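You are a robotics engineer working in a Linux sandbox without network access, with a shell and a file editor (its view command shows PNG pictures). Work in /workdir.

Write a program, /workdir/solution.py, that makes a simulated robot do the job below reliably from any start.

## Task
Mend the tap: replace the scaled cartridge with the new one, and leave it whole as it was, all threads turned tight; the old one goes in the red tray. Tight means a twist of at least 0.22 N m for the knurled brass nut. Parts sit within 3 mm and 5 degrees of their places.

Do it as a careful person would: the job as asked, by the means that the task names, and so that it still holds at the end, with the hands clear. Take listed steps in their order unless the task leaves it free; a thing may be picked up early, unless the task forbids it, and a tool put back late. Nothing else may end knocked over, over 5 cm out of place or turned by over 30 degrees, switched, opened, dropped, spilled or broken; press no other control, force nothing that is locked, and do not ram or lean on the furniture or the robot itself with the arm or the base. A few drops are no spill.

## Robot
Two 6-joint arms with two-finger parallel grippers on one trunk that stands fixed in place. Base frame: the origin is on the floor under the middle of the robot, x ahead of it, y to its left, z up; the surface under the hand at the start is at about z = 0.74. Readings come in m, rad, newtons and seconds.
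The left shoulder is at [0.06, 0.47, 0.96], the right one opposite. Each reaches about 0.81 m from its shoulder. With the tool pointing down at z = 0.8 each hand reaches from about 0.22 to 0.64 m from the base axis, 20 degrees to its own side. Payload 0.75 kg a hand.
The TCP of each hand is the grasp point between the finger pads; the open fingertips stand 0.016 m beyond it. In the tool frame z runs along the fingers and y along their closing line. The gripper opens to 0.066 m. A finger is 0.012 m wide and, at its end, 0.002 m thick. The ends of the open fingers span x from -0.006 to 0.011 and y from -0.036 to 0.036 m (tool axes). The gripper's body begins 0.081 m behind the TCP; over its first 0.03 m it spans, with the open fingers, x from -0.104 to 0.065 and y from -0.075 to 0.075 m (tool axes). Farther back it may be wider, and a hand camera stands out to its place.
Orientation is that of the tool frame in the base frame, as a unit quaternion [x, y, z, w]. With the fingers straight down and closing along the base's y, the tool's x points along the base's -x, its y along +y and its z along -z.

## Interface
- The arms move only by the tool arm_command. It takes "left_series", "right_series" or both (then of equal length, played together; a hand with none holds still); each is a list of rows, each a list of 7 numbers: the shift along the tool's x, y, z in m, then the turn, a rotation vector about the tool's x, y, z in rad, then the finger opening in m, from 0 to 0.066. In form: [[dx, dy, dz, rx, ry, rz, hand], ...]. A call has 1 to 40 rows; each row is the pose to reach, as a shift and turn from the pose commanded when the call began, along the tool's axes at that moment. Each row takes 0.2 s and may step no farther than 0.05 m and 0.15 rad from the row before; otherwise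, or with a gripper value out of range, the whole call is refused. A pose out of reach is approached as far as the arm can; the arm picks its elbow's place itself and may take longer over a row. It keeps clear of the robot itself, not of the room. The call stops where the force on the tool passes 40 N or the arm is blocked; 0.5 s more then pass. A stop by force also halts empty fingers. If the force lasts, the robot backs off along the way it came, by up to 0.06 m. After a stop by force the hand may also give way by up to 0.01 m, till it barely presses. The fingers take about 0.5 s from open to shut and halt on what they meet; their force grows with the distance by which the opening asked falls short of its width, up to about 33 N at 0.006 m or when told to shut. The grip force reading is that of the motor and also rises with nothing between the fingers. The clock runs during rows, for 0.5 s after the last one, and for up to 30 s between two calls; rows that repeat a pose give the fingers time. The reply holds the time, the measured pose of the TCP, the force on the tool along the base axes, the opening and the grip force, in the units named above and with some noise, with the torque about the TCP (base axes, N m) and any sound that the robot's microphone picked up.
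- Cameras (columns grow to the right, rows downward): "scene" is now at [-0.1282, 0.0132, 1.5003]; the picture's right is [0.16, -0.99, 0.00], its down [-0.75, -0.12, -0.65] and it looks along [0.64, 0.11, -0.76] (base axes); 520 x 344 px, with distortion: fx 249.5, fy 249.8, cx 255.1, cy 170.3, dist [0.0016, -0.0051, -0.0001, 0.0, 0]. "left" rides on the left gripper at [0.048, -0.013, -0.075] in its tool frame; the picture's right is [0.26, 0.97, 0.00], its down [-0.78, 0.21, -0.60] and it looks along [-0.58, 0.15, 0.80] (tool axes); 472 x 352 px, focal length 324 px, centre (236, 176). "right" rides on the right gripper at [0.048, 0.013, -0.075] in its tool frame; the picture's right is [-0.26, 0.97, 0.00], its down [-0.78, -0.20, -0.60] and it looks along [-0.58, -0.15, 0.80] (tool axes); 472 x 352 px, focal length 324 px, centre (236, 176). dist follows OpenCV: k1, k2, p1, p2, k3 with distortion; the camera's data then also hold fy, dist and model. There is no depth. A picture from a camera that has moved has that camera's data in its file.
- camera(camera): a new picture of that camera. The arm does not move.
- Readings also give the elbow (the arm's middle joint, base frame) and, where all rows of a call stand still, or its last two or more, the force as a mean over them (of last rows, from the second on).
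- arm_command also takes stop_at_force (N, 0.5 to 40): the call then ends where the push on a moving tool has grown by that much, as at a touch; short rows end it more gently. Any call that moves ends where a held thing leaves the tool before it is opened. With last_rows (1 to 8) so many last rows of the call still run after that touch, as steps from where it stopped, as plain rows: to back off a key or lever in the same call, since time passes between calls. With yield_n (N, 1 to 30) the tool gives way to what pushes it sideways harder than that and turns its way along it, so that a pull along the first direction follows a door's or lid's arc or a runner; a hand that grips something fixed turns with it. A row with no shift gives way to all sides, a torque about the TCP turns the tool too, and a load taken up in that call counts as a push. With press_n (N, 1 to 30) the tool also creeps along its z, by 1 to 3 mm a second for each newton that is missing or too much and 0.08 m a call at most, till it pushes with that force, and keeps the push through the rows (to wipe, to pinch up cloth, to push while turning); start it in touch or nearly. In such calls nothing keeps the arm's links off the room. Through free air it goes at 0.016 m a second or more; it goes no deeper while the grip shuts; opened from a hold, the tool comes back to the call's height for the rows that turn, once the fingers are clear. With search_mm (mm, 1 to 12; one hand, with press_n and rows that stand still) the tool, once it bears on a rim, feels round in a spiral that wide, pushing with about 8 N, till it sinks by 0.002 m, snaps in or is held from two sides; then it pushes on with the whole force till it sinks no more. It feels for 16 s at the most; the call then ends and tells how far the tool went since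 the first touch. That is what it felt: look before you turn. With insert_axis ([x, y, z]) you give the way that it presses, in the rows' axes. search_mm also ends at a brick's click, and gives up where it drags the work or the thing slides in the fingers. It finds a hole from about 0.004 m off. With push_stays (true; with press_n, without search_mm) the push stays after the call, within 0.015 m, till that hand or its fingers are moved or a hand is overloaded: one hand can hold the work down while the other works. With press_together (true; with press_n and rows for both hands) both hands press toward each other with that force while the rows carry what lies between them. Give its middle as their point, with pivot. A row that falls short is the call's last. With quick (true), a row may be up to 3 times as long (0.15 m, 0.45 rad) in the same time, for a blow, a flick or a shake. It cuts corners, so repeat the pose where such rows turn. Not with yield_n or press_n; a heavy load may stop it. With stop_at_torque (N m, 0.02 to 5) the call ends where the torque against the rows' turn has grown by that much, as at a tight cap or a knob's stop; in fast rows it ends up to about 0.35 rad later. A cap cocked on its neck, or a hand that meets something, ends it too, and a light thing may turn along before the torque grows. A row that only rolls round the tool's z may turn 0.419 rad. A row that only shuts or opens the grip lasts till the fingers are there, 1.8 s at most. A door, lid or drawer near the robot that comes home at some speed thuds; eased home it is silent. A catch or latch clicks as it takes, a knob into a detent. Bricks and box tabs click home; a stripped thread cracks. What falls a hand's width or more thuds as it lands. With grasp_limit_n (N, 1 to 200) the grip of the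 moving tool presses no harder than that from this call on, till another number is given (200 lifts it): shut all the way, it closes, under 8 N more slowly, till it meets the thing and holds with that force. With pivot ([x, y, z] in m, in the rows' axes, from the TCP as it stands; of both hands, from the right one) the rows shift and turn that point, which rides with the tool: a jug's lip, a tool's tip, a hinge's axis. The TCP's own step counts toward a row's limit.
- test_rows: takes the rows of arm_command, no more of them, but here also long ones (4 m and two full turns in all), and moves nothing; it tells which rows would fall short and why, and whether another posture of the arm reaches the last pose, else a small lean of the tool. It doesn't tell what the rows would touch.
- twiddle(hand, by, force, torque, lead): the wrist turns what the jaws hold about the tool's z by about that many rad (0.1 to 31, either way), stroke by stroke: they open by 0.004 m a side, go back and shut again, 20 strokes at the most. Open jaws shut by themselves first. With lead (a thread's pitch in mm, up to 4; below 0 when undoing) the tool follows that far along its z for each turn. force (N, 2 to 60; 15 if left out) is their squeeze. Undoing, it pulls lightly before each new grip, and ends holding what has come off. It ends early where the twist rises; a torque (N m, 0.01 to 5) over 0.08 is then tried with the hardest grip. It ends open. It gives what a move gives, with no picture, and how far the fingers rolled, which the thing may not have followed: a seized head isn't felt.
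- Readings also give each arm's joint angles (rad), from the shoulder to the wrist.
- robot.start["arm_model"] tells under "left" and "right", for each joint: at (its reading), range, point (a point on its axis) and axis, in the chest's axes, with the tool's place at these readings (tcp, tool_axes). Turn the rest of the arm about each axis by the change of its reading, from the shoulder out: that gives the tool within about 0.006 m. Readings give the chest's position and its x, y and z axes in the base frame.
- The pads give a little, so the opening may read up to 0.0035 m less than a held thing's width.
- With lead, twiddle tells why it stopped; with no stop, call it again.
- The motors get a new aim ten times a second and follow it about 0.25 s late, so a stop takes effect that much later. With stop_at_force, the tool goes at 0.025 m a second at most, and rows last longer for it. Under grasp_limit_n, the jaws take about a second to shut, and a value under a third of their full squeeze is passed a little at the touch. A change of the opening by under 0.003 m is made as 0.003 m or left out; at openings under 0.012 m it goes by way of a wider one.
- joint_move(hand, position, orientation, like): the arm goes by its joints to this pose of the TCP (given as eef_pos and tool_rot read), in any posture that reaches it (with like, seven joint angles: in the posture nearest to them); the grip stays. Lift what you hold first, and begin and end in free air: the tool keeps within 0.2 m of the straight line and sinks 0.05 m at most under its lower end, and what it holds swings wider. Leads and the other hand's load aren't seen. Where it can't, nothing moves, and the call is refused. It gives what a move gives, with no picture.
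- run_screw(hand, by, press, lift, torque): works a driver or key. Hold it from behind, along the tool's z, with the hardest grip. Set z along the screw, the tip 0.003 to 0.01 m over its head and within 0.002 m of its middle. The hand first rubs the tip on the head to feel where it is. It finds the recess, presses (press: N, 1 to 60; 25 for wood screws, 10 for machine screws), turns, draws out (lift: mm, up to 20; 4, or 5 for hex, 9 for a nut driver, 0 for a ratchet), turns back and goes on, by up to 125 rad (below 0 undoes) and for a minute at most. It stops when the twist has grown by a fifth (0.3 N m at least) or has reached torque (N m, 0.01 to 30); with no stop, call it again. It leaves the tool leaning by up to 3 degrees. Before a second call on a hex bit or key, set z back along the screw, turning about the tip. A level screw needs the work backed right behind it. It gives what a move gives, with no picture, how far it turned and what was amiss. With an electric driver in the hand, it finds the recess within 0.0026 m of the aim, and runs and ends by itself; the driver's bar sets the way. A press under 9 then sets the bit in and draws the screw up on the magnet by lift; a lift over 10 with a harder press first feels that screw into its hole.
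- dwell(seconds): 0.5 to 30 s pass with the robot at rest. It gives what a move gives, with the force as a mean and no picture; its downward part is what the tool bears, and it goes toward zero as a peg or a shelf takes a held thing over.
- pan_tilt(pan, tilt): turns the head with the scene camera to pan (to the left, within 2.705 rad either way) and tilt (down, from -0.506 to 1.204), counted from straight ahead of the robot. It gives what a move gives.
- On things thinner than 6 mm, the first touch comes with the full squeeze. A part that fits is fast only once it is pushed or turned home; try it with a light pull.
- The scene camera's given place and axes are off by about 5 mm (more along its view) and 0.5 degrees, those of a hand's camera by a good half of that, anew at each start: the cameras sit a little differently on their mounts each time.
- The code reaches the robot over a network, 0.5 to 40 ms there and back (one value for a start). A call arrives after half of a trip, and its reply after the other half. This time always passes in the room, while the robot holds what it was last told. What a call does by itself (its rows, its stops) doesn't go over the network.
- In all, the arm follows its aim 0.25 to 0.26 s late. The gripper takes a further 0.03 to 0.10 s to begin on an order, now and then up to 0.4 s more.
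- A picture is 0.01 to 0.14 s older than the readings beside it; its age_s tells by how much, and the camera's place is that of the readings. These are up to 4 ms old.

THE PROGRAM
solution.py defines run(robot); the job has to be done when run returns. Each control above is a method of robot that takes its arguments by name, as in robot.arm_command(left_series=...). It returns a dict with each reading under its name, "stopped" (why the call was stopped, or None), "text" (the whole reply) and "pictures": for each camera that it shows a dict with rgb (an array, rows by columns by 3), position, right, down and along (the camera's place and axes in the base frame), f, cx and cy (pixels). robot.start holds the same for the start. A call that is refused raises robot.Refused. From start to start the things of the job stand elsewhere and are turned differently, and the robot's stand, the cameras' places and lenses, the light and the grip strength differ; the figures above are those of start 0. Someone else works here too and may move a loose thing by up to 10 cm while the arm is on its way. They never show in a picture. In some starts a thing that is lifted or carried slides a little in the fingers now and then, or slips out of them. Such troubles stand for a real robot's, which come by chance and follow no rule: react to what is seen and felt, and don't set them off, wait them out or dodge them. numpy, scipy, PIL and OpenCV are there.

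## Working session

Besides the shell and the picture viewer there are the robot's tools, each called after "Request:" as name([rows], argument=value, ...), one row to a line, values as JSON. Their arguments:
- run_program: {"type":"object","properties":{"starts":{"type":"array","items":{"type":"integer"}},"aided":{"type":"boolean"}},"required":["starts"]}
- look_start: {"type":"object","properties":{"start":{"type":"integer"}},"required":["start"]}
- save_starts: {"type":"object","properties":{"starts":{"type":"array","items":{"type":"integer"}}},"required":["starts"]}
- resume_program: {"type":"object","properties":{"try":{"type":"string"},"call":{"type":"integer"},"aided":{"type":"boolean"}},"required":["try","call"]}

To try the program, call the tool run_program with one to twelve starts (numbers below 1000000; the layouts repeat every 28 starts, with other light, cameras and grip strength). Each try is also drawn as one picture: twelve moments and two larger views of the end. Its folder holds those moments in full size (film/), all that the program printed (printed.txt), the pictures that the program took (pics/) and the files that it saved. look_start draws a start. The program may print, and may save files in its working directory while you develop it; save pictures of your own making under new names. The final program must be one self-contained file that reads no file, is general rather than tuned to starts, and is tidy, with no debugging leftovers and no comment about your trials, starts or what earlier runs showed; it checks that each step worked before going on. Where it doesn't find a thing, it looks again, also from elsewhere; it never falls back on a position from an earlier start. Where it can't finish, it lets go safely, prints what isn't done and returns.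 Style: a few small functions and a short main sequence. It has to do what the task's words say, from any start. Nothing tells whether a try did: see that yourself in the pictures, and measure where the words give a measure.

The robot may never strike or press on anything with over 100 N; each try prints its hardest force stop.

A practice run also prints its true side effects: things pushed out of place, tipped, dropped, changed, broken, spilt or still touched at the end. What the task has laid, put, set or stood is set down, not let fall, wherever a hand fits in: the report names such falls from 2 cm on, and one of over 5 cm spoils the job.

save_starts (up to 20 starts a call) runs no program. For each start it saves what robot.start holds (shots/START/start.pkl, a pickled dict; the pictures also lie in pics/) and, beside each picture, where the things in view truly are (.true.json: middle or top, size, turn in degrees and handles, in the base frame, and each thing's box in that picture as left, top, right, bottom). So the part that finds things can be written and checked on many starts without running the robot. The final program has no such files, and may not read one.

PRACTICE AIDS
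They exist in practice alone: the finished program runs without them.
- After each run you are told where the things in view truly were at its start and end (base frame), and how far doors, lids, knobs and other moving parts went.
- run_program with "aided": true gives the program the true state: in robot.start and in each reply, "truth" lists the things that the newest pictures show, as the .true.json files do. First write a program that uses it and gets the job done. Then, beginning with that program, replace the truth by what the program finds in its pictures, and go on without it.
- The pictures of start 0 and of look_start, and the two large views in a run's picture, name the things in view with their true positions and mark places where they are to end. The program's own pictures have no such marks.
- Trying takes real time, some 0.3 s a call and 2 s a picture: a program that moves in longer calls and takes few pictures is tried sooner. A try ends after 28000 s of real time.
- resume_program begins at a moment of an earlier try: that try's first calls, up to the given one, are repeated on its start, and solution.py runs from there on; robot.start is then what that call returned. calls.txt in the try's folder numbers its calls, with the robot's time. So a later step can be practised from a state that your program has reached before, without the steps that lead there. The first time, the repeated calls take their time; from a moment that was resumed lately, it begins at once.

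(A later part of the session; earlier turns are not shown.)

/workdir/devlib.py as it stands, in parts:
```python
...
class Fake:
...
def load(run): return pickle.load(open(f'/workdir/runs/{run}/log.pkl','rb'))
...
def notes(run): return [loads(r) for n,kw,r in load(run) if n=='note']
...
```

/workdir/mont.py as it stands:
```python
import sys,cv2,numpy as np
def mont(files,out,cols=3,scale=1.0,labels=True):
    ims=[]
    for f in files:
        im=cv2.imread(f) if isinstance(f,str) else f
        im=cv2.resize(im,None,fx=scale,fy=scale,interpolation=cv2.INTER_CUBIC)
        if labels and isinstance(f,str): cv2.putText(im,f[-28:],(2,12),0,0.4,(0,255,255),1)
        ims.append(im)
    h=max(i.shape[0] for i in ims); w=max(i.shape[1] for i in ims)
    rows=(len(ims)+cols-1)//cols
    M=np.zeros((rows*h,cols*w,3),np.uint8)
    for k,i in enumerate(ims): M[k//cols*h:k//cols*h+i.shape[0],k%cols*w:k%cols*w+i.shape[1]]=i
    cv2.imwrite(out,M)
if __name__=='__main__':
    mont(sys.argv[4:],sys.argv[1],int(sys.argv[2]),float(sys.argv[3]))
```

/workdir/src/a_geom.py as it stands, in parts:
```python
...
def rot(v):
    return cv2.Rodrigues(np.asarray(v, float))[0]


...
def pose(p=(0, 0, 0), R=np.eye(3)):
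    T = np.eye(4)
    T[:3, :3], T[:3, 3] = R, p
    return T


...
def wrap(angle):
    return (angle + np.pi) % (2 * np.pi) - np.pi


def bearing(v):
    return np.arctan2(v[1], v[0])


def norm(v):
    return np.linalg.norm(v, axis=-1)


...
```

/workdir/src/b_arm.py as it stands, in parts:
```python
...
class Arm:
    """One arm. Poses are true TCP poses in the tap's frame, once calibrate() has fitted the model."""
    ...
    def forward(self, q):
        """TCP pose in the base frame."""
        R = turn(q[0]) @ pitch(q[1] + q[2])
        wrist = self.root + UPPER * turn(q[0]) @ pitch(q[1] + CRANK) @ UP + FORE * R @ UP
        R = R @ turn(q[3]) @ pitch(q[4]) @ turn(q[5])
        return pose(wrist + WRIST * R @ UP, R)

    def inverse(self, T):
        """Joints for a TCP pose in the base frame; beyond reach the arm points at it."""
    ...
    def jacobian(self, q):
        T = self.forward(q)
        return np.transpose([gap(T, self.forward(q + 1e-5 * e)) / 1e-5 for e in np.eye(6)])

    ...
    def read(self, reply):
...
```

Request:
run_program(starts=[0,1,2,3,4,5], aided=true)

```text
start 0: the program ran to its end; ended at 571 s after 326 calls; force stops 0; side effects: none; picture: runs/024_start0/film.png
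truly, at the start (base frame, m): new cartridge middle [0.29, -0.004, 0.774], turned 75.0 degrees; chrome shroud middle [0.412, 0.03, 0.831], turned -90.0 degrees; tap lever middle [0.378, 0.03, 0.866], turned -90.0 degrees; red tray top [0.349, 0.229, 0.744], turned -123.0 degrees; red tray middle [0.349, 0.229, 0.752], turned -123.0 degrees; leaflet middle [0.634, 0.014, 0.873], turned -97.0 degrees
truly, at the end (base frame, m): chrome shroud middle [0.412, 0.03, 0.831], turned -90.0 degrees; tap lever middle [0.378, 0.03, 0.866], turned -90.0 degrees; scaled cartridge middle [0.349, 0.228, 0.778], turned -129.0 degrees; red tray top [0.349, 0.229, 0.744], turned -123.0 degrees; valve head middle [0.337, 0.51, 0.767], turned -90.0 degrees; valve head middle [0.417, 0.47, 0.767], turned -90.0 degrees; valve head middle [0.417, 0.55, 0.767], turned -90.0 degrees; air vent middle [0.507, 0.55, 0.783], turned -90.0 degrees; thermometer middle [0.507, 0.48, 0.76], turned -90.0 degrees; red tray middle [0.349, 0.229, 0.752], turned -123.0 degrees; drilled block middle [0.507, 0.515, 0.751], turned -90.0 degrees
truly, parts that move: element tester range dial turns from 0 (shut) to 150 (open) degrees: 0 at the start, 0 to 0 on the way, 0 at the end
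0.4  -0.5 154. ] yaw-0.3 tilt[-2.4 -0.4] moved[ 0.3 -0.3 -0.2] TRUTHERR[ 0.6 -0.5  1.5] -0 truetilt 3 call 304
   SEEN hand lever 0.69 p[ -0.3  -0.5 154. ] yaw0.5 tilt[-2.5 -0.3] moved[ 0.3 -0.4 -0.2] TRUTHERR[ 0.7 -0.5  1.5] 0 truetilt 3 call 304
   SEEN hand lever 0.65 p[ -0.6  -0.4 154.1] yaw-4.9 tilt[-2.  -0.6] moved[ 0.  -0.3 -0.1] TRUTHERR[ 0.4 -0.4  1.6] -5 truetilt 3 call 304
  lower 22 t547.5 p[  0.   -1.1 156.3] tilt[-2.4 -0.2] yaw0.1 F[ 14.  -17.6  -0.2] M[ 0.26  0.16 -0.03] w46.5 ff32.8 err[ 0.1 -1.4 24.5] [-0.2 -0.2  0.1]
  lower 14 t548.4 p[  0.1  -0.1 145.1] tilt[-2.8  0.1] yaw0.1 F[ 1.9 -2.2  3.7] M[ 0.29  0.1  -0.01] w46.5 ff33.1 err[ 0.1 -0.5 13.2] [0.1 0.2 0.1]
  lower 11 t549.3 p[  1.1  -0.2 142.3] tilt[-2.5 -0. ] yaw0.1 F[ 15.4 -19.6  -0.3] M[ 0.22  0.21 -0.04] w46.5 ff32.8 err[ 1.1 -0.5 10.5] [-0.  -0.1  0.1]
  lower 8 t550.2 p[  0.8   0.3 140. ] tilt[-2.6  0.1] yaw0.1 F[ 10.1 -11.8  -3.7] M[ 0.21  0.13 -0.02] w46.5 ff33.2 err[0.8 0.  8.2] [ 0.1 -0.   0.2]
  lower 5 t551.2 p[  0.7   0.2 137.1] tilt[-2.5  0. ] yaw0.1 F[ 15.6 -18.5  -0.2] M[0.22 0.17 0.  ] w46.5 ff33.3 err[ 0.7 -0.2  5.3] [ 0.  -0.1  0.1]
  lower 2 t552.1 p[  1.2  -0.3 136.6] tilt[-2.4 -0.1] yaw0.1 F[ 14.2 -17.3  -1.2] M[0.23 0.2  0.01] w46.5 ff32.6 err[ 1.2 -0.7  4.8] [-0.1 -0.2  0.1]
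  lower -1 t553.0 p[  0.   -0.3 133.2] tilt[-2.7 -0.2] yaw0.1 F[ 2.6 -2.9  8.2] M[0.36 0.2  0.  ] w46.5 ff32.7 err[ 0.1 -0.6  1.3] [-0.2  0.1  0.2]
  lower -4 t553.9 p[  0.3  -0.3 133.3] tilt[-2.6 -0.2] yaw0.1 F[-8.5  9.7  6.6] M[ 0.05  0.21 -0.01] w46.5 ff32.9 err[ 0.3 -0.6  1.5] [-0.2  0.   0.1]
  lower -7 t554.8 p[  0.3  -0.4 133.2] tilt[-2.6 -0.2] yaw0.1 F[-3.1  2.3 10.6] M[ 0.29  0.41 -0.01] w46.5 ff33.4 err[ 0.4 -0.7  1.4] [-0.2 -0.   0.1]
  lower -10 t555.7 p[  0.5  -0.6 133. ] tilt[-2.5 -0.3] yaw0.1 F[ 0.3 -2.1 15.4] M[0.41 0.42 0.01] w46.5 ff33.0 err[ 0.6 -0.9  1.2] [-0.3 -0.1  0.1]
  lower -13 t556.6 p[  0.5  -1.  132.5] tilt[-2.5 -0.4] yaw0.0 F[ 1.3 -2.9 21.1] M[ 0.4   0.4  -0.02] w46.5 ff32.6 err[ 0.5 -1.4  0.7] [-0.4 -0.1  0.1]
  lower -16 t557.6 p[  1.3  -0.9 130. ] tilt[-2.2 -0.4] yaw0.0 F[ 4.6 -5.8 21.4] M[0.37 0.37 0.06] w46.5 ff32.8 err[ 1.3 -1.3 -1.8] [-0.4 -0.5  0.1]
  lower -19 t558.5 p[  1.3  -0.3 126.7] tilt[-2.2 -0.4] yaw0.0 F[ 3.9 -4.6 22.2] M[ 0.42  0.37 -0.04] w46.5 ff32.2 err[ 1.3 -0.6 -5.1] [-0.4 -0.5  0. ] heard: snap
   SEEN see lever 0.71 p[ -0.2  -0.3 113.6] yaw2.3 tilt[0.1 0. ] moved[-1.7  0.4  5.8] TRUTHERR[-0.2 -0.3  0.1] 2 truetilt 0 call 322
ALL DONE

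start 1: the program ran to its end; ended at 270 s after 112 calls; force stops 0; side effects: none; picture: runs/024_start1/film.png
truly, at the start (base frame, m): new cartridge middle [0.313, -0.123, 0.774], turned -94.0 degrees; chrome shroud middle [0.412, -0.02, 0.831], turned -90.0 degrees; tap lever middle [0.378, -0.02, 0.866], turned -90.0 degrees; red tray top [0.324, 0.133, 0.744], turned -67.0 degrees; red tray middle [0.324, 0.133, 0.752], turned -67.0 degrees; leaflet middle [0.653, -0.033, 0.873], turned -96.0 degrees; valve head middle [0.417, 0.42, 0.767], turned -90.0 degrees; valve head middle [0.337, 0.46, 0.767], turned -90.0 degrees; thermometer middle [0.507, 0.43, 0.76], turned -90.0 degrees
truly, at the end (base frame, m): new cartridge middle [0.313, -0.123, 0.774], turned -94.0 degrees; chrome shroud middle [0.412, -0.02, 0.831], turned -90.0 degrees; tap lever middle [0.378, -0.02, 0.866], turned -90.0 degrees; red tray top [0.324, 0.133, 0.744], turned -67.0 degrees; valve head middle [0.337, 0.46, 0.767], turned -90.0 degrees; valve head middle [0.417, 0.42, 0.767], turned -90.0 degrees; valve head middle [0.417, 0.5, 0.767], turned -90.0 degrees; air vent middle [0.507, 0.5, 0.783], turned -90.0 degrees; thermometer middle [0.507, 0.43, 0.76], turned -90.0 degrees; drilled block middle [0.507, 0.465, 0.751], turned -90.0 degrees; red tray middle [0.324, 0.133, 0.752], turned -67.0 degrees
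4 -127.5] 63 truetilt 0 call 68
   SEEN scan False lever 0.20 p[-60.  -97.7  -0.2] yaw-126.8 tilt[ 0. -0.] moved[ -59.4  -97.8 -113.7] TRUTHERR[ -60.   -97.7 -113.7] -127 truetilt 0 call 70
   SEEN scan False lever 0.29 p[-103.1   30.2    3.9] yaw-116.9 tilt[-0.1 -0. ] moved[-102.5   30.2 -109.6] TRUTHERR[-103.1   30.2 -109.6] -117 truetilt 0 call 72
   SEEN scan False lever 0.33 p[ 89.  -12.1  -2.8] yaw-130.8 tilt[-0. -0.] moved[  89.6  -12.1 -116.2] TRUTHERR[  89.   -12.1 -116.3] -131 truetilt 0 call 74
LOST t172.8 p[-96.7  35.1 171. ] tilt[-0.  -0.1] yaw-5.5 F[2. 4. 4.] M[-0.21  0.1   0.06] w65.9 ff0.0
CP lost74 74
STEP take_off lever
   SEEN scan False lever 0.23 p[109.2 115.2  -0.4] yaw-7.0 tilt[-0.  0.] moved[ 109.8  115.2 -113.8] TRUTHERR[ 109.2  115.2 -113.9] -7 truetilt 0 call 82
   SEEN scan False lever 0.22 p[-131.3   60.7    1.3] yaw-71.0 tilt[ 0.  -0.1] moved[-130.8   60.6 -112.2] TRUTHERR[-131.3   60.7 -112.2] -71 truetilt 0 call 84
   SEEN scan False lever 0.21 p[-72.9 -48.6  14.4] yaw62.6 tilt[0.  0.1] moved[-72.4 -48.6 -99. ] TRUTHERR[-72.9 -48.6 -99.1] 63 truetilt 0 call 86
   SEEN scan False lever 0.23 p[-61.9  61.3  -7.1] yaw-169.7 tilt[0.  0.1] moved[ -61.4   61.3 -120.6] TRUTHERR[ -61.9   61.3 -120.6] -170 truetilt 0 call 88
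   SEEN scan False lever 0.28 p[ 92.5 -12.6  -4.5] yaw-137.9 tilt[-0.  0.] moved[  93.   -12.7 -117.9] TRUTHERR[  92.5  -12.6 -118. ] -138 truetilt 0 call 90
LOST t215.2 p[-95.8  34.4 173.2] tilt[0.3 0.2] yaw-5.7 F[2.  2.8 3.9] M[-0.19  0.14  0.01] w65.9 ff0.1
CP lost90 90
STEP take_off lever
   SEEN scan False lever 0.26 p[67.6 46.   4.3] yaw-106.5 tilt[-0.  -0.1] moved[  68.2   45.9 -109.2] TRUTHERR[  67.6   46.  -109.2] -106 truetilt 0 call 98
   SEEN scan False lever 0.24 p[-131.3   60.4    1.5] yaw16.1 tilt[ 0.  -0.1] moved[-130.7   60.4 -111.9] TRUTHERR[-131.3   60.4 -112. ] 16 truetilt 0 call 100
   SEEN scan False lever 0.21 p[-72.6 -56.6   3.4] yaw63.5 tilt[0.  0.2] moved[ -72.   -56.7 -110. ] TRUTHERR[ -72.6  -56.6 -110.1] 64 truetilt 0 call 102
   SEEN scan False lever 0.27 p[-54.3  43.    1.4] yaw-166.2 tilt[0.1 0. ] moved[ -53.7   43.  -112.1] TRUTHERR[ -54.3   43.  -112.1] -166 truetilt 0 call 104
   SEEN scan False lever 0.28 p[ 88.8 -11.6  -3.9] yaw-135.9 tilt[-0.  0.] moved[  89.3  -11.7 -117.3] TRUTHERR[  88.8  -11.6 -117.4] -136 truetilt 0 call 106
LOST t257.8 p[-95.7  33.8 171.4] tilt[0.2 0.1] yaw-5.6 F[2.6 4.7 4.5] M[-0.17  0.12  0.04] w65.9 ff0.1
CP lost106 106
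FAILED it went wrong each time

start 2: the program ran to its end; ended at 494 s after 230 calls; force stops 1, the hardest at 40 N; side effects: none; picture: runs/024_start2/film.png
truly, at the start (base frame, m): new cartridge middle [0.409, -0.223, 0.774], turned -29.0 degrees; chrome shroud middle [0.383, -0.129, 0.831], turned -135.0 degrees; tap lever middle [0.359, -0.105, 0.866], turned -135.0 degrees; red tray top [0.48, 0.034, 0.744], turned -120.0 degrees; leaflet middle [0.533, -0.314, 0.873], turned -136.0 degrees; red tray middle [0.48, 0.034, 0.752], turned -120.0 degrees
truly, at the end (base frame, m): new cartridge middle [0.409, -0.223, 0.774], turned -29.0 degrees; knurled brass nut middle [0.266, -0.162, 0.756], turned -164.0 degrees; chrome shroud middle [0.316, 0.007, 0.761], turned 7.0 degrees; tap lever middle [0.301, -0.278, 0.752], turned 29.0 degrees; scaled cartridge middle [0.381, -0.129, 0.838], turned -137.0 degrees; red tray top [0.48, 0.034, 0.744], turned -120.0 degrees; leaflet middle [0.533, -0.314, 0.873], turned -136.0 degrees
9 -124.1   -0.1] yaw32.6 tilt[-0.  0.] moved[   4.6 -114.6 -116.9] TRUTHERR[   2.8 -122.6  -64.1] 35 truetilt 4 call 188
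   SEEN scan False old cartridge 0.14 p[-77.7  35.1  -7.3] yaw171.4 tilt[0. 0.] moved[ -76.    44.6 -124.1] TRUTHERR[-77.8  36.5 -71.3] 173 truetilt 4 call 190
   SEEN scan False old cartridge 0.46 p[35.2  7.5 31.3] yaw86.2 tilt[-0.  -0.1] moved[ 36.9  17.1 -85.4] TRUTHERR[ 35.1   9.  -32.7] 88 truetilt 4 call 192
LOST t394.0 p[-102.1  -37.7  179.9] tilt[-0.1 -0.1] yaw34.6 F[ 2.6 -9.8 -1.2] M[0.17 0.01 0.02] w66.0 ff0.0
CP lost192 192
STEP discard old cartridge
   SEEN scan True old cartridge 0.16 p[-67.2  89.5   7.6] yaw-154.8 tilt[0. 0.] moved[ -65.5   99.  -109.1] TRUTHERR[-67.3  91.  -56.4] -153 truetilt 4 call 200
   SEEN scan False old cartridge 0.18 p[-81.   41.4  -2.2] yaw-72.0 tilt[0. 0.] moved[ -79.3   50.9 -118.9] TRUTHERR[-81.1  42.8 -66.2] -70 truetilt 4 call 202
   SEEN scan False old cartridge 0.18 p[   2.5 -120.5    3. ] yaw29.5 tilt[0.  0.1] moved[   4.2 -110.9 -113.7] TRUTHERR[   2.4 -119.   -61. ] 31 truetilt 4 call 204
   SEEN scan False old cartridge 0.19 p[21.2 90.1  9.3] yaw-144.1 tilt[-0.  0.] moved[  22.9   99.6 -107.4] TRUTHERR[ 21.1  91.5 -54.7] -142 truetilt 4 call 206
   SEEN scan False old cartridge 0.42 p[38.   9.2 29.1] yaw80.7 tilt[ 0.  -0.1] moved[ 39.7  18.8 -87.6] TRUTHERR[ 37.9  10.7 -34.9] 83 truetilt 4 call 208
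LOST t437.3 p[-101.3  -38.1  180.2] tilt[ 0.2 -0.1] yaw34.8 F[ 3.  -7.4  1.1] M[-0.25 -0.01  0.06] w66.0 ff0.1
CP lost208 208
STEP discard old cartridge
   SEEN scan False old cartridge 0.19 p[-64.6  75.6  19.2] yaw-155.7 tilt[-0.  0.] moved[-62.9  85.2 -97.5] TRUTHERR[-64.7  77.1 -44.8] -154 truetilt 4 call 216
   SEEN scan False old cartridge 0.25 p[ 20.5 132.3  11.1] yaw26.9 tilt[0. 0.] moved[  22.2  141.8 -105.6] TRUTHERR[ 20.4 133.8 -52.9] 29 truetilt 4 call 218
   SEEN scan False old cartridge 0.21 p[153.5 -94.  -27. ] yaw-30.0 tilt[-0.   0.1] moved[ 155.2  -84.5 -143.8] TRUTHERR[153.4 -92.5 -91. ] -28 truetilt 4 call 220
   SEEN scan False old cartridge 0.18 p[18.5 93.7  4.7] yaw178.7 tilt[1.6 1.2] moved[  20.2  103.2 -112.1] TRUTHERR[ 18.5  95.2 -59.3] -179 truetilt 4 call 222
   SEEN scan False old cartridge 0.44 p[41.4  9.3 25.2] yaw77.0 tilt[-0.2 -0.5] moved[ 43.1  18.8 -91.5] TRUTHERR[ 41.3  10.8 -38.8] 79 truetilt 4 call 224
LOST t482.1 p[-101.9  -38.4  179.6] tilt[-0.2 -0.1] yaw34.7 F[  2.7 -12.6  -2.5] M[0.28 0.05 0.05] w66.0 ff0.2
CP lost224 224
FAILED it went wrong each time

start 3: the program ran to its end; ended at 584 s after 331 calls; force stops 0; side effects: none; picture: runs/024_start3/film.png
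truly, at the start (base frame, m): new cartridge middle [0.512, -0.23, 0.774], turned -57.0 degrees; chrome shroud middle [0.462, -0.07, 0.831], turned -90.0 degrees; tap lever middle [0.428, -0.07, 0.866], turned -90.0 degrees; red tray top [0.411, 0.161, 0.744], turned -122.0 degrees; red tray middle [0.411, 0.161, 0.752], turned -122.0 degrees; valve head middle [0.467, 0.37, 0.767], turned -90.0 degrees; valve head middle [0.387, 0.41, 0.767], turned -90.0 degrees; leaflet middle [0.696, -0.109, 0.873], turned -88.0 degrees; thermometer middle [0.557, 0.38, 0.76], turned -90.0 degrees
truly, at the end (base frame, m): new cartridge middle [0.461, -0.07, 0.834], turned -90.0 degrees; knurled brass nut middle [0.462, -0.07, 0.828], turned 19.0 degrees; chrome shroud middle [0.462, -0.07, 0.831], turned -90.0 degrees; tap lever middle [0.428, -0.07, 0.866], turned -90.0 degrees; scaled cartridge middle [0.39, 0.128, 0.781], turned -23.0 degrees; red tray top [0.409, 0.157, 0.744], turned -121.0 degrees; valve head middle [0.387, 0.41, 0.767], turned -90.0 degrees; valve head middle [0.467, 0.45, 0.767], turned -90.0 degrees; valve head middle [0.467, 0.37, 0.767], turned -90.0 degrees; air vent middle [0.557, 0.45, 0.783], turned -90.0 degrees; thermometer middle [0.557, 0.38, 0.76], turned -90.0 degrees; drilled block middle [0.557, 0.415, 0.751], turned -90.0 degrees
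 w65.9 ff0.0 err[2.3 1.4 0.6] [ 0.1 -0.4  0.4]
shut t548.8 p[-105.5 -106.2   19.4] tilt[0.  0.1] yaw120.0 F[ 4.3  6.4 -0.2] M[-0.08 -0.03  0.02] w46.5 ff32.9 err[1.9 0.8 0.5] [ 0.1 -0.   0.4]
lift t552.7 p[-104.9 -106.9   61.5] tilt[-0.2 -0.2] yaw120.1 F[-1.5 -0.3 -8.6] M[ 0.21 -0.28  0.01] w46.5 ff32.6
   SEEN hand lever 0.67 p[  0.4  -2.5 153.6] yaw-0.8 tilt[-0.1  0.3] moved[-0.8  0.3  0.3] TRUTHERR[-0.6  0.   1.1] 0 truetilt 1 call 311
   SEEN hand lever 0.58 p[  4.6  -3.8 149.9] yaw-0.7 tilt[-0.2  0.4] moved[ 3.4 -0.9 -3.4] TRUTHERR[ 3.6 -1.2 -2.6] 0 truetilt 1 call 311
   SEEN hand lever 0.54 p[  7.8  -4.7 147. ] yaw-3.1 tilt[9.9 1.5] moved[ 6.6 -1.9 -6.3] TRUTHERR[ 6.8 -2.2 -5.5] -2 truetilt 1 call 311
  lower 21 t563.1 p[ -0.4  -2.1 149.4] tilt[-0.3 -0.3] yaw0.9 F[5.2 5.1 3.4] M[-0.27  0.18  0.  ] w46.5 ff33.1 err[-1.  -1.9 17.2] [-0.2  0.2 -0.1]
  lower 13 t564.0 p[  1.   -0.5 144.3] tilt[-0.  -0.1] yaw1.0 F[3.7 2.8 3.5] M[-0.28  0.17  0.01] w46.5 ff33.1 err[ 0.4 -0.2 12.2] [ 0.  -0.1 -0.1]
  lower 10 t564.9 p[  1.1  -0.4 141.1] tilt[-0.  -0.1] yaw1.0 F[3.2 1.5 3.9] M[-0.33  0.16  0.02] w46.5 ff33.2 err[ 0.5 -0.2  9. ] [-0.  -0.1 -0.1]
  lower 7 t565.9 p[  0.6  -0.  137.3] tilt[-0.2 -0.3] yaw1.0 F[-2.7 -2.9  2.1] M[-0.25  0.19 -0.02] w46.5 ff33.0 err[0.  0.2 5.1] [-0.2  0.1 -0. ]
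  lower 4 t566.8 p[  0.5   0.3 135.5] tilt[-0.3 -0.1] yaw1.4 F[18.7 17.5 -0.9] M[-0.23  0.23  0.02] w46.5 ff32.6 err[-0.1  0.6  3.3] [-0.   0.2  0.3]
  lower 1 t567.7 p[  0.8   0.2 134.9] tilt[-0.2 -0.1] yaw1.1 F[14.6 13.7 -1.6] M[-0.2   0.28  0.01] w46.5 ff32.7 err[0.2 0.4 2.7] [-0.   0.1  0.1]
  lower -2 t568.6 p[  0.8   0.3 134. ] tilt[-0. -0.] yaw1.0 F[16.2 14.4  1.8] M[-0.26  0.34  0.02] w46.5 ff33.2 err[0.2 0.6 1.9] [ 0.1 -0.  -0.1]
  lower -5 t569.5 p[  1.1   0.2 133.6] tilt[ 0. -0.] yaw1.5 F[ 1.8  1.5 14.1] M[-0.44  0.42  0.01] w46.5 ff33.4 err[0.6 0.5 1.5] [ 0.1 -0.1  0.4]
  lower -8 t570.5 p[  1.5   0.3 133.3] tilt[0.2 0.2] yaw1.2 F[ 6.5  5.7 18.6] M[-0.36  0.46  0.04] w46.5 ff32.7 err[0.9 0.5 1.2] [ 0.3 -0.2  0.1]
  lower -11 t571.4 p[  1.6   0.2 133. ] tilt[0.4 0.4] yaw1.1 F[ 5.5  4.  21.2] M[-0.42  0.44  0.  ] w46.6 ff33.0 err[1.  0.4 0.8] [ 0.5 -0.5  0. ]
  lower -14 t572.3 p[  1.   -0.1 131.6] tilt[0.6 0.5] yaw1.1 F[ 4.6  4.4 20.8] M[-0.57  0.48  0.03] w46.6 ff33.0 err[ 0.4  0.1 -0.6] [ 0.6 -0.7  0. ] heard: snap
   SEEN see lever 0.72 p[ -0.    0.1 113.6] yaw-0.3 tilt[ 0.1 -0.1] moved[-0.7 -0.2  1.2] TRUTHERR[-0.   0.1  0.1] -0 truetilt 0 call 327
ALL DONE

start 4: the program ran to its end; ended at 272 s after 112 calls; force stops 0; side effects: none; picture: runs/024_start4/film.png
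truly, at the start (base frame, m): new cartridge middle [0.367, -0.047, 0.774], turned 16.0 degrees; chrome shroud middle [0.512, 0.08, 0.831], turned -90.0 degrees; tap lever middle [0.478, 0.08, 0.866], turned -90.0 degrees; red tray top [0.463, 0.261, 0.744], turned -66.0 degrees; red tray middle [0.463, 0.261, 0.752], turned -66.0 degrees; valve head middle [0.517, 0.52, 0.767], turned -90.0 degrees; valve head middle [0.437, 0.56, 0.767], turned -90.0 degrees; leaflet middle [0.727, 0.194, 0.873], turned -93.0 degrees
truly, at the end (base frame, m): new cartridge middle [0.367, -0.047, 0.774], turned 16.0 degrees; chrome shroud middle [0.512, 0.08, 0.831], turned -90.0 degrees; tap lever middle [0.478, 0.08, 0.866], turned -90.0 degrees; red tray top [0.463, 0.261, 0.744], turned -66.0 degrees; valve head middle [0.437, 0.56, 0.767], turned -90.0 degrees; valve head middle [0.517, 0.52, 0.767], turned -90.0 degrees; red tray middle [0.463, 0.261, 0.752], turned -66.0 degrees; valve head middle [0.517, 0.6, 0.767], turned -90.0 degrees
tilt 0 call 68
   SEEN scan False lever 0.22 p[ -66.6 -120.7   -4.7] yaw-102.7 tilt[ 0. -0.] moved[ -66.5 -120.9 -118.2] TRUTHERR[ -66.6 -120.7 -118.2] -103 truetilt 0 call 70
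   SEEN scan False lever 0.25 p[-78.4 -23.5   1.1] yaw75.2 tilt[-0.  0.] moved[ -78.3  -23.7 -112.3] TRUTHERR[ -78.4  -23.5 -112.4] 75 truetilt 0 call 72
   SEEN scan False lever 0.23 p[-89.8 -33.  -17.2] yaw-85.1 tilt[0. 0.] moved[ -89.7  -33.2 -130.7] TRUTHERR[ -89.8  -33.  -130.7] -85 truetilt 0 call 74
LOST t173.7 p[ -9.4  95.7 181.8] tilt[ 0.5 -0.4] yaw-97.4 F[ 17.3 -12.1   2. ] M[0.13 0.32 0.03] w65.9 ff0.1
CP lost74 74
STEP take_off lever
   SEEN scan False lever 0.33 p[ 69.2 -21.7   1.2] yaw-124.8 tilt[-0. -0.] moved[  69.3  -21.9 -112.2] TRUTHERR[  69.2  -21.7 -112.3] -125 truetilt 0 call 82
   SEEN scan False lever 0.29 p[-72.8  57.5 -14.6] yaw-73.5 tilt[-0.   0.1] moved[ -72.7   57.3 -128.1] TRUTHERR[ -72.8   57.5 -128.1] -73 truetilt 0 call 84
   SEEN scan False lever 0.23 p[ -66.7 -113.9    8. ] yaw-72.9 tilt[ 0.1 -0. ] moved[ -66.6 -114.1 -105.4] TRUTHERR[ -66.7 -113.9 -105.5] -73 truetilt 0 call 86
   SEEN scan False lever 0.24 p[68.6 24.5  2.5] yaw-105.4 tilt[-0.  0.] moved[  68.7   24.4 -110.9] TRUTHERR[  68.6   24.5 -111. ] -105 truetilt 0 call 88
   SEEN scan False lever 0.24 p[ -48.  -120.7    5.6] yaw-113.1 tilt[-0.  -0.1] moved[ -47.9 -120.9 -107.9] TRUTHERR[ -48.  -120.7 -107.9] -113 truetilt 0 call 90
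LOST t216.5 p[ -9.3  95.3 181.3] tilt[ 0.2 -0.2] yaw-97.7 F[13.1 -9.   0. ] M[0.   0.14 0.02] w65.9 ff0.0
CP lost90 90
STEP take_off lever
   SEEN scan False lever 0.35 p[ 75.5 -20.2  -2.6] yaw-2.0 tilt[-0.  0.] moved[  75.6  -20.3 -116.1] TRUTHERR[  75.5  -20.2 -116.1] -2 truetilt 0 call 98
   SEEN scan False lever 0.36 p[-82.   82.   -0.6] yaw-147.4 tilt[-0.  0.] moved[ -81.9   81.9 -114.1] TRUTHERR[ -82.    82.  -114.1] -147 truetilt 0 call 100
   SEEN scan False lever 0.21 p[-144.8   54.5    6.7] yaw4.9 tilt[0. 0.] moved[-144.7   54.3 -106.8] TRUTHERR[-144.8   54.5 -106.8] 5 truetilt 0 call 102
   SEEN scan False lever 0.28 p[65.8 24.1  2.3] yaw-109.4 tilt[-0.   0.1] moved[  65.9   23.9 -111.2] TRUTHERR[  65.8   24.1 -111.2] -109 truetilt 0 call 104
   SEEN scan False lever 0.32 p[ -47.3 -122.7    2.4] yaw-97.4 tilt[-0. -0.] moved[ -47.2 -122.9 -111. ] TRUTHERR[ -47.3 -122.7 -111.1] -97 truetilt 0 call 106
LOST t260.8 p[ -9.5  94.3 181. ] tilt[ 0.2 -0.3] yaw-97.4 F[ 17.4 -12.4   2.5] M[0.09 0.29 0.01] w65.9 ff0.1
CP lost106 106
FAILED it went wrong each time

start 5: the program ran to its end; ended at 757 s after 457 calls; force stops 0; side effects: none; picture: runs/024_start5/film.png
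truly, at the start (base frame, m): new cartridge middle [0.389, -0.038, 0.774], turned -38.0 degrees; chrome shroud middle [0.412, 0.13, 0.831], turned -90.0 degrees; tap lever middle [0.378, 0.13, 0.866], turned -90.0 degrees; red tray top [0.331, 0.256, 0.744], turned -120.0 degrees; valve head middle [0.417, 0.57, 0.767], turned -90.0 degrees; thermometer middle [0.507, 0.58, 0.76], turned -90.0 degrees; valve head middle [0.337, 0.61, 0.767], turned -90.0 degrees; red tray middle [0.331, 0.256, 0.752], turned -120.0 degrees; air vent middle [0.507, 0.65, 0.783], turned -90.0 degrees; valve head middle [0.417, 0.65, 0.767], turned -90.0 degrees; drilled block middle [0.507, 0.615, 0.751], turned -90.0 degrees; leaflet middle [0.651, 0.215, 0.873], turned -94.0 degrees
truly, at the end (base frame, m): chrome shroud middle [0.412, 0.13, 0.831], turned -90.0 degrees; tap lever middle [0.378, 0.131, 0.866], turned -91.0 degrees; scaled cartridge middle [0.337, 0.254, 0.778], turned -128.0 degrees; red tray top [0.331, 0.256, 0.744], turned -120.0 degrees; valve head middle [0.337, 0.61, 0.767], turned -90.0 degrees; valve head middle [0.417, 0.57, 0.767], turned -90.0 degrees; red tray middle [0.331, 0.256, 0.752], turned -120.0 degrees; valve head middle [0.417, 0.65, 0.767], turned -90.0 degrees; thermometer middle [0.507, 0.58, 0.76], turned -90.0 degrees; air vent middle [0.507, 0.65, 0.783], turned -90.0 degrees; drilled block middle [0.507, 0.615, 0.751], turned -90.0 degrees
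truly, parts that move: element tester range dial turns from 0 (shut) to 150 (open) degrees: 0 at the start, 0 to 0 on the way, 0 at the end
r[-1.2 -0.9  0.2] [-0.2  0.  -0.4]
   SEEN see lever 0.71 p[-107.2 -109.1    1.3] yaw-59.2 tilt[ 0.2 -0.2] moved[-0.4  0.1  0.6] TRUTHERR[-1.2 -0.7  1.8] 1 truetilt 0 call 433
shut t724.9 p[-107.1 -110.2   19.4] tilt[ 0.2 -0.2] yaw-60.2 F[-1.2  1.   8.1] M[ 0.21 -0.23  0.  ] w46.4 ff32.5 err[ 0.1 -1.1 -0.9] [-0.2 -0.2 -1. ]
lift t728.8 p[-108.  -108.2   62.4] tilt[0.2 0.3] yaw-59.9 F[ 0.   1.3 -7.8] M[-0.31 -0.11  0.02] w46.4 ff32.5
   SEEN hand lever 0.62 p[  2.8  -0.9 157.4] yaw-0.2 tilt[ 0.1 -0.2] moved[ 0.4  0.2 -0.2] TRUTHERR[-0.2  0.3  0.9] 2 truetilt 0 call 438
   SEEN hand lever 0.63 p[  2.8  -0.9 157.6] yaw-2.2 tilt[ 0.1 -0.1] moved[ 0.3  0.1 -0.1] TRUTHERR[-0.2  0.3  1.1] -0 truetilt 0 call 438
   SEEN hand lever 0.67 p[  2.6  -0.9 157.6] yaw-4.2 tilt[ 0.5 -0.3] moved[ 0.1  0.2 -0.1] TRUTHERR[-0.4  0.3  1.1] -2 truetilt 0 call 438
  lower 23 t737.8 p[  1.6  -1.6 151.9] tilt[0.4 0.1] yaw-1.0 F[ 2.3 -1.1  3.1] M[0.26 0.12 0.04] w46.4 ff33.0 err[ 1.1 -1.4 20.6] [0.  0.1 0. ]
  lower 15 t738.7 p[  1.2  -1.7 145.6] tilt[0.4 0.1] yaw-1.3 F[ 2.4 -2.   3.9] M[ 0.25  0.14 -0.01] w46.4 ff33.4 err[ 0.6 -1.5 14.3] [-0.   0.1 -0.2]
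  lower 12 t739.6 p[  1.1  -1.3 145.3] tilt[ 0.8 -0.3] yaw-1.3 F[ 8.9 -8.7  1.1] M[ 0.21  0.33 -0.01] w46.4 ff33.1 err[ 0.6 -1.1 13.9] [-0.4 -0.3 -0.2]
  lower 9 t740.5 p[  0.9  -1.1 144.7] tilt[ 0.9 -0.1] yaw-1.3 F[-9.4 10.5  8.1] M[-0.04 -0.05 -0.02] w46.4 ff32.9 err[ 0.4 -0.9 13.4] [-0.2 -0.4 -0.2]
  lower 6 t741.4 p[  0.7  -1.  139.4] tilt[0.6 0.2] yaw-1.1 F[-0.9  1.1  1.5] M[ 0.16  0.19 -0.07] w46.4 ff33.1 err[ 0.2 -0.8  8. ] [ 0.1 -0.1 -0. ]
  lower 3 t742.3 p[  0.7  -0.5 132.9] tilt[0.3 0.2] yaw-1.1 F[ 2.3 -3.1 10.6] M[ 0.36  0.26 -0.02] w46.4 ff33.0 err[ 0.2 -0.3  1.5] [ 0.1  0.2 -0.1]
  lower -0 t743.2 p[  0.8  -0.3 133.1] tilt[ 0.5 -0. ] yaw-0.7 F[ 7.3 -7.8  1.8] M[ 0.24  0.37 -0.04] w46.4 ff33.2 err[ 0.3 -0.1  1.8] [-0.1 -0.   0.4]
  lower -3 t744.1 p[  0.7  -0.4 132.7] tilt[0.6 0.1] yaw-0.8 F[-6.5  5.6 12.6] M[0.35 0.45 0.01] w46.4 ff32.9 err[ 0.2 -0.2  1.3] [-0.1 -0.1  0.2]
  lower -6 t745.0 p[  1.1  -0.8 132.6] tilt[0.7 0. ] yaw-0.9 F[-5.8  5.1 16.3] M[ 0.41  0.48 -0.02] w46.4 ff33.3 err[ 0.5 -0.5  1.2] [-0.1 -0.2  0.2]
  lower -9 t746.0 p[  0.6  -0.5 131.2] tilt[0.7 0.1] yaw-0.9 F[-7.4  7.3 18.4] M[0.17 0.24 0.08] w46.4 ff33.1 err[ 0.  -0.3 -0.2] [-0.1 -0.2  0.1] heard: snap
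   SEEN see lever 0.68 p[ -0.2   0.2 114.1] yaw-0.9 tilt[-0.  0.] moved[-0.3  0.5  1.3] TRUTHERR[-0.2 -0.2  0.6] 0 truetilt 0 call 453
ALL DONE
```

```bash
cd /workdir; for s in 1 4; do echo "== $s"; head -12 runs/024_start$s/printed.txt | cut -c1-260; done; echo == 2; grep -n 'STEP\|calib' runs/024_start2/printed.txt | head -12;  sed -n '/STEP discard/,+9p' runs/024_start2/printed.txt | head -12 | cut -c1-420; grep -h calib runs/024*/printed.txt; grep -h 'LOST' runs/024_start{0,3,5}/printed.txt | cut -c1-200
```

```text
== 1
calib right 8 167.625 0.24359158773771797 [-0.02  0.01 -0.45  1.02  0.47  0.89] [-0.0005  0.0003 -0.0058] [ 0.4094 -0.0175  0.7456]
CP s0 22
STEP take_off lever
   SEEN see lever 0.74 p[ -0.6   0.1 113.5] yaw0.2 tilt[ 0.1 -0.1] moved[-0.6  0.1  0.5] TRUTHERR[-0.6  0.1 -0. ] 0 truetilt 0 call 25
LOST t46.2 p[  0.7   1.2 170.7] tilt[0.3 0. ] yaw0.1 F[ 9.6 11.5  2.9] M[-0.29  0.11  0.01] w65.9 ff0.1 stopped in row 2 (right hand): the force on the tool changed by as much as was asked; the commanded pose now lies on the row's line, as far along as the too
CP lost26 26
STEP take_off lever
   SEEN scan False lever 0.27 p[58.5 47.9  4.6] yaw-27.8 tilt[-0. -0.] moved[  59.1   47.9 -108.9] TRUTHERR[  58.5   47.9 -108.9] -28 truetilt 0 call 34
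   SEEN scan False lever 0.23 p[-62.5  57.2  -5.8] yaw12.1 tilt[0.1 0. ] moved[ -61.9   57.2 -119.2] TRUTHERR[ -62.5   57.2 -119.3] 12 truetilt 0 call 36
   SEEN scan False lever 0.32 p[ -62.3 -101.5   -4.7] yaw-170.7 tilt[-0. -0.] moved[ -61.7 -101.6 -118.2] TRUTHERR[ -62.3 -101.5 -118.2] -171 truetilt 0 call 38
   SEEN scan False lever 0.23 p[-106.7   35.4   -2.1] yaw-145.8 tilt[-0. -0.] moved[-106.1   35.4 -115.5] TRUTHERR[-106.7   35.4 -115.6] -146 truetilt 0 call 40
   SEEN scan False lever 0.26 p[ -86.9 -138.6  -37.1] yaw-55.8 tilt[ 0.  -0.1] moved[ -86.3 -138.6 -150.5] TRUTHERR[ -86.9 -138.6 -150.6] -56 truetilt 0 call 42
== 4
calib left 8 160.875 0.311549728927921 [-0.01  0.01 -0.34  0.79 -0.66  0.4 ] [ 0.0002  0.0053 -0.002 ] [0.516  0.0825 0.7444]
CP s0 22
STEP take_off lever
   SEEN see lever 0.73 p[ -0.1   0.2 113.5] yaw0.3 tilt[ 0.1 -0.1] moved[-0.1  0.2  0.5] TRUTHERR[-0.1  0.2 -0. ] 0 truetilt 0 call 25
LOST t47.8 p[ -3.8   1.9 170.8] tilt[ 4.9 -2.8] yaw-28.8 F[ 8.7 -6.8  1.1] M[0.16 0.02 0.01] w65.9 ff0.1 stopped in row 3 (left hand): the force on the tool changed by as much as was asked; the commanded pose now lies on the row's line, as far along as the too
CP lost26 26
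STEP take_off lever
   SEEN scan False lever 0.37 p[ 76.7 -24.   -6.8] yaw-6.9 tilt[-0.  0.] moved[  76.8  -24.2 -120.3] TRUTHERR[  76.7  -24.  -120.3] -7 truetilt 0 call 34
   SEEN scan False lever 0.33 p[-73.   56.8 -10.3] yaw-60.8 tilt[0.1 0. ] moved[ -72.9   56.6 -123.7] TRUTHERR[ -73.    56.8 -123.8] -61 truetilt 0 call 36
   SEEN scan False lever 0.22 p[ -72.8 -123.5   -4.6] yaw-84.2 tilt[ 0. -0.] moved[ -72.7 -123.7 -118.1] TRUTHERR[ -72.8 -123.5 -118.1] -84 truetilt 0 call 38
   SEEN scan False lever 0.21 p[64.  23.4  6.6] yaw-104.4 tilt[-0.  0.] moved[  64.1   23.2 -106.9] TRUTHERR[  64.    23.4 -106.9] -104 truetilt 0 call 40
   SEEN scan False lever 0.20 p[ -67.5 -126.3    0.2] yaw-97.5 tilt[-0. -0.] moved[ -67.4 -126.5 -113.3] TRUTHERR[ -67.5 -126.3 -113.3] -97 truetilt 0 call 42
== 2
1:calib right 8 166.0 0.2901119975794727 [ 0.02  0.1   0.01 -0.59  1.27 -0.38] [0.0038 0.0005 0.0011] [ 0.3803 -0.1298  0.7434]
3:STEP take_off lever
21:STEP take_off shroud
40:STEP unscrew nut
58:STEP take_off nut
77:STEP discard old cartridge
85:STEP discard old cartridge
93:STEP discard old cartridge
101:STEP discard old cartridge
109:STEP discard old cartridge
117:STEP discard old cartridge
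STEP discard old cartridge
   SEEN see old cartridge 0.80 p[-0.9 -0.8 59. ] yaw-2.3 tilt[ 0.1 -0.1] moved[-0.9 -0.8 -1. ] TRUTHERR[-0.9 -0.8 -1. ] -2 truetilt 0 call 134
at t253.6 p[ -0.8  -2.5 127.1] tilt[ 1.  19.6] yaw87.8 F[  1.6 -10.5   1.4] M[-0.26 -0.01 -0.04] w26.5 ff0.0 err[ 0.2  0.4 -0.3] [ 0.  -0.2  0.1]
   SEEN see old cartridge 0.65 p[-1.1 -0.7 59.3] yaw-2.3 tilt[-0.  0.] moved[-0.2  0.1  0.3] TRUTHERR[-1.2 -0.7 -0.7] -2 truetilt 0 call 136
shut t255.3 p[ -0.8  -2.3 127.1] tilt[ 0.8 19.6] yaw87.9 F[  1.1 -13.7   2. ] M[ 0.06 -0.05  0.1 ] w7.8 ff32.5 err[ 0.3  0.4 -0.6] [-0.  -0.1  0.2]
lift t259.0 p[ -1.   -8.4 136.4] tilt[ 0.9 15.3] yaw88.2 F[ -1.4  17.3 -36.1] M[0.46 0.08 0.05] w7.8 ff33.2
LOST t264.0 p[ -2.   -7.1 184.5] tilt[ 0.8 16.4] yaw88.3 F[-0.5  1.6  2.4] M[-0.3   0.05 -0.02] w0.0 ff26.2 stopped in row 3 (right hand): the held thing left the tool; the commanded pose is now the measured one
CP lost143 143
STEP discard old cartridge
   SEEN scan False old cartridge 0.16 p[-65.4  78.7  13.2] yaw-147.7 tilt[-0.  0.] moved[ -63.7   88.3 -103.6] TRUTHERR[-65.5  80.2 -50.8] -146 truetilt 4 call 152
STEP discard old cartridge
   SEEN scan True old cartridge 0.18 p[-68.7  92.5   6. ] yaw-156.7 tilt[-0.  0.] moved[ -67.   102.  -110.7] TRUTHERR[-68.7  94.  -58. ] -155 truetilt 4 call 168
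calib left 8 159.25 0.29956898964714845 [-0.05  0.55 -0.22  0.36 -0.9   2.32] [-0.0039 -0.0013 -0.0033] [0.416  0.0298 0.7396]
calib right 8 167.625 0.24359158773771797 [-0.02  0.01 -0.45  1.02  0.47  0.89] [-0.0005  0.0003 -0.0058] [ 0.4094 -0.0175  0.7456]
calib right 8 166.0 0.2901119975794727 [ 0.02  0.1   0.01 -0.59  1.27 -0.38] [0.0038 0.0005 0.0011] [ 0.3803 -0.1298  0.7434]
calib right 8 167.75 0.23439804364305045 [-0.05 -0.14 -0.16 -0.87  1.2  -1.55] [ 0.0018 -0.0007  0.005 ] [ 0.461  -0.0731  0.7422]
calib left 3 80.33333333333333 0.07243214280844809 [-0.01 -0.3  -0.09  1.58  0.55 -2.08] [-0.0005  0.0005 -0.0067] [ 0.4656 -0.0651  0.7475]
calib left 8 160.875 0.311549728927921 [-0.01  0.01 -0.34  0.79 -0.66  0.4 ] [ 0.0002  0.0053 -0.002 ] [0.516  0.0825 0.7444]
calib left 8 153.875 0.33031216380129624 [-0.02  0.33  0.38  3.09  0.58 -0.13] [-0.0009 -0.0003  0.0037] [0.4138 0.138  0.7387]
calib right 3 75.33333333333333 0.13718807103620584 [ 0.01 -0.74  0.23  0.49 -0.74 -4.6 ] [ 0.0016 -0.0002 -0.006 ] [0.4132 0.1288 0.7504]
LOST t329.7 p[-142.3 -164.9  113.6] tilt[ 0.  -0.2] yaw62.7 F[ 1.5 -2.9  4.8] M[0.25 0.18 0.  ] w26.9 ff0.0
```

```bash
cd /workdir; cat > t21.py <<'E'
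from devlib import *
D=[]
for run in ('024_start0','024_start2','024_start3','024_start5'):
    L=[l for l in load(run) if l[0]!='note']
    arms={s:Arm(Fake(L[0][2]),s) for s in ('left','right')}; aim={}
    for n,kw,r in L[1:]:
        if n=='joint_move': aim[kw['hand']]=pose(kw['position'],Rotation.from_quat(kw['orientation']).as_matrix())
        if n=='arm_command':
            s='left' if 'left_series' in kw else 'right'; a=arms[s]; a.read(r)
            if r['stopped']: aim[s]=None
            if aim.get(s) is None: continue
            row=kw[s+'_series'][-1]; aim[s]=aim[s]@pose(row[:3],rot(row[3:6]))
            qa=a.inverse(aim[s]); J=a.jacobian(a.q)
            tau=J.T@np.r_[r[s+'_contact_force'],r[s+'_ft_torque']]
            D.append(np.r_[wrap(qa-a.q),tau,norm((a.forward(a.q)[:3,3]-a.root)[:2])])
D=np.array(D); print(len(D))
for i in range(6):
    X=np.c_[np.ones(len(D)),D[:,6+i],D[:,12]-0.55]; y=D[:,i]
    k=least_squares(lambda k:X@k-y,np.zeros(3),loss='soft_l1',f_scale=0.002).x
    print(i,k,'stiff',1/k[1],'res',np.median(np.abs(X@k-y)),'tau range',np.percentile(D[:,6+i],[1,25,75,99]))
E
OMP_NUM_THREADS=1 python3 t21.py
cat > t22.py <<'E'
from devlib import *
import collections
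S=collections.defaultdict(list)
for run in sys.argv[1:]:
  for d in sorted(glob.glob(f'runs/{run}_*')):
    last=None
    for n in notes(d[5:]):
        if n[0]!='seen' or n[8] is None or n[10] is None: continue
        _,tag,side,name,v,hand,w,guess,T,score,tru=n
        e=(T-tru[0])[:3,3]*1000; ok=norm(e)<8
        if tag=='see': tag='see tap' if norm(T[:2,3])<0.02 else 'see mat'
        S[(name,tag.split(' ')[0] if 'scan' in tag else tag,bool(ok))].append(np.r_[score,e,np.degrees(wrap(bearing(T[:3,0])-bearing(tru[0][:3,0])))])
for k in sorted(S):
    a=np.array(S[k]); print(f'{k[0]:14s}{k[1]:8s}{k[2]!s:6s} n{len(a):4d} score',np.percentile(a[:,0],[0,10,50,100]).round(2),*(('err',a[:,1:].mean(0).round(1),'sd',a[:,1:].std(0).round(1)) if k[2] else ()))
E
OMP_NUM_THREADS=1 python3 t22.py 024
```

```text
962
0 [ 0.0003 -0.0037 -0.0025] stiff -269.73943342721685 res 0.0016603385176420897 tau range [-0.8379 -0.2461  0.2356  0.9379]
1 [-0.016  -0.0044 -0.0167] stiff -226.113983166299 res 0.009944400384502915 tau range [-10.4298  -2.1474   1.5237   4.2417]
2 [-0.0074 -0.0017 -0.0301] stiff -576.5886456568782 res 0.00438682855909585 tau range [-7.1835 -1.9668  1.8683  5.498 ]
3 [ 0.0003 -0.0062  0.0032] stiff -160.76063925508825 res 0.0018498166791112954 tau range [-0.4031 -0.1182  0.076   0.4173]
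4 [-0.001   0.0001  0.0147] stiff 7136.702783828506 res 0.004213670904799693 tau range [-4.6966 -0.4623  0.7758  4.5147]
5 [ 0.0002 -0.049  -0.0038] stiff -20.409706582821897 res 0.0029814860637951733 tau range [-0.0896 -0.0235  0.023   0.0921]
lever         hand    False  n   1 score [0.54 0.54 0.54 0.54]
lever         hand    True   n  20 score [0.58 0.63 0.7  0.76] err [ 0.2 -0.1  1.1 -0.3] sd [0.9 0.4 0.9 1.4]
lever         scan    False  n  50 score [0.2  0.21 0.25 0.37]
lever         see mat True   n  10 score [0.66 0.69 0.71 0.77] err [-0.3 -0.3  0.7 -0.2] sd [1.1 0.4 0.7 0.4]
lever         see tap True   n  13 score [0.63 0.67 0.71 0.76] err [-0.2 -0.   0.2  0.4] sd [0.2 0.2 0.3 0.9]
new cartridge hand    True   n  21 score [0.58 0.59 0.67 0.71] err [-0.  -0.1 -1.5 -0. ] sd [0.5 0.5 1.1 0.6]
new cartridge scan    True   n   5 score [0.82 0.82 0.83 0.85] err [ -0.3  -0.8  -0.7 -19.9] sd [ 0.9  1.1  2.1 37. ]
new cartridge see mat False  n   1 score [0.05 0.05 0.05 0.05]
new cartridge see mat True   n  15 score [0.8  0.83 0.86 0.89] err [-0.2 -0.5  0.   0.1] sd [0.9 0.7 1.4 1.3]
new cartridge see tap True   n   3 score [0.82 0.83 0.84 0.85] err [-0.6  0.   0.3  0.8] sd [0.4 0.2 0.7 0.7]
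nut           hand    True   n  21 score [0.83 0.84 0.89 0.91] err [  -0.7    0.2   -0.3 -108.6] sd [0.7 0.9 0.4 1.8]
nut           see mat True   n  10 score [0.9  0.91 0.92 0.93] err [  -0.7   -0.    -0.4 -108.7] sd [1.5 1.  0.8 2. ]
nut           see tap True   n  35 score [0.68 0.76 0.84 0.9 ] err [ -0.2  -0.    0.7 -73. ] sd [ 1.   0.7  0.7 49.2]
old cartridge hand    True   n   9 score [0.33 0.48 0.54 0.58] err [ 0.4  0.4 -1.  -1.3] sd [1.4 3.4 0.7 1.1]
old cartridge scan    False  n  25 score [0.14 0.16 0.18 0.46]
old cartridge see mat False  n   1 score [0.57 0.57 0.57 0.57]
old cartridge see mat True   n   2 score [0.71 0.71 0.71 0.72] err [-1.4  0.2  0.3  4. ] sd [0.3 0.  0.2 2.5]
old cartridge see tap True   n   8 score [0.56 0.61 0.66 0.8 ] err [-0.7 -0.4 -1.  -0.8] sd [0.6 0.4 0.3 1.3]
shroud        hand    True   n  21 score [0.75 0.75 0.81 0.86] err [-0.3  0.  -0.7 -0.1] sd [0.4 0.8 0.7 0.2]
shroud        see mat True   n  10 score [0.83 0.83 0.9  0.92] err [-0.7  0.3 -0.8 -0.2] sd [1.  0.3 1.  0.3]
shroud        see tap True   n  11 score [0.71 0.73 0.83 0.9 ] err [-1.1  0.  -0.5 -0. ] sd [0.5 0.4 0.5 0.1]
```

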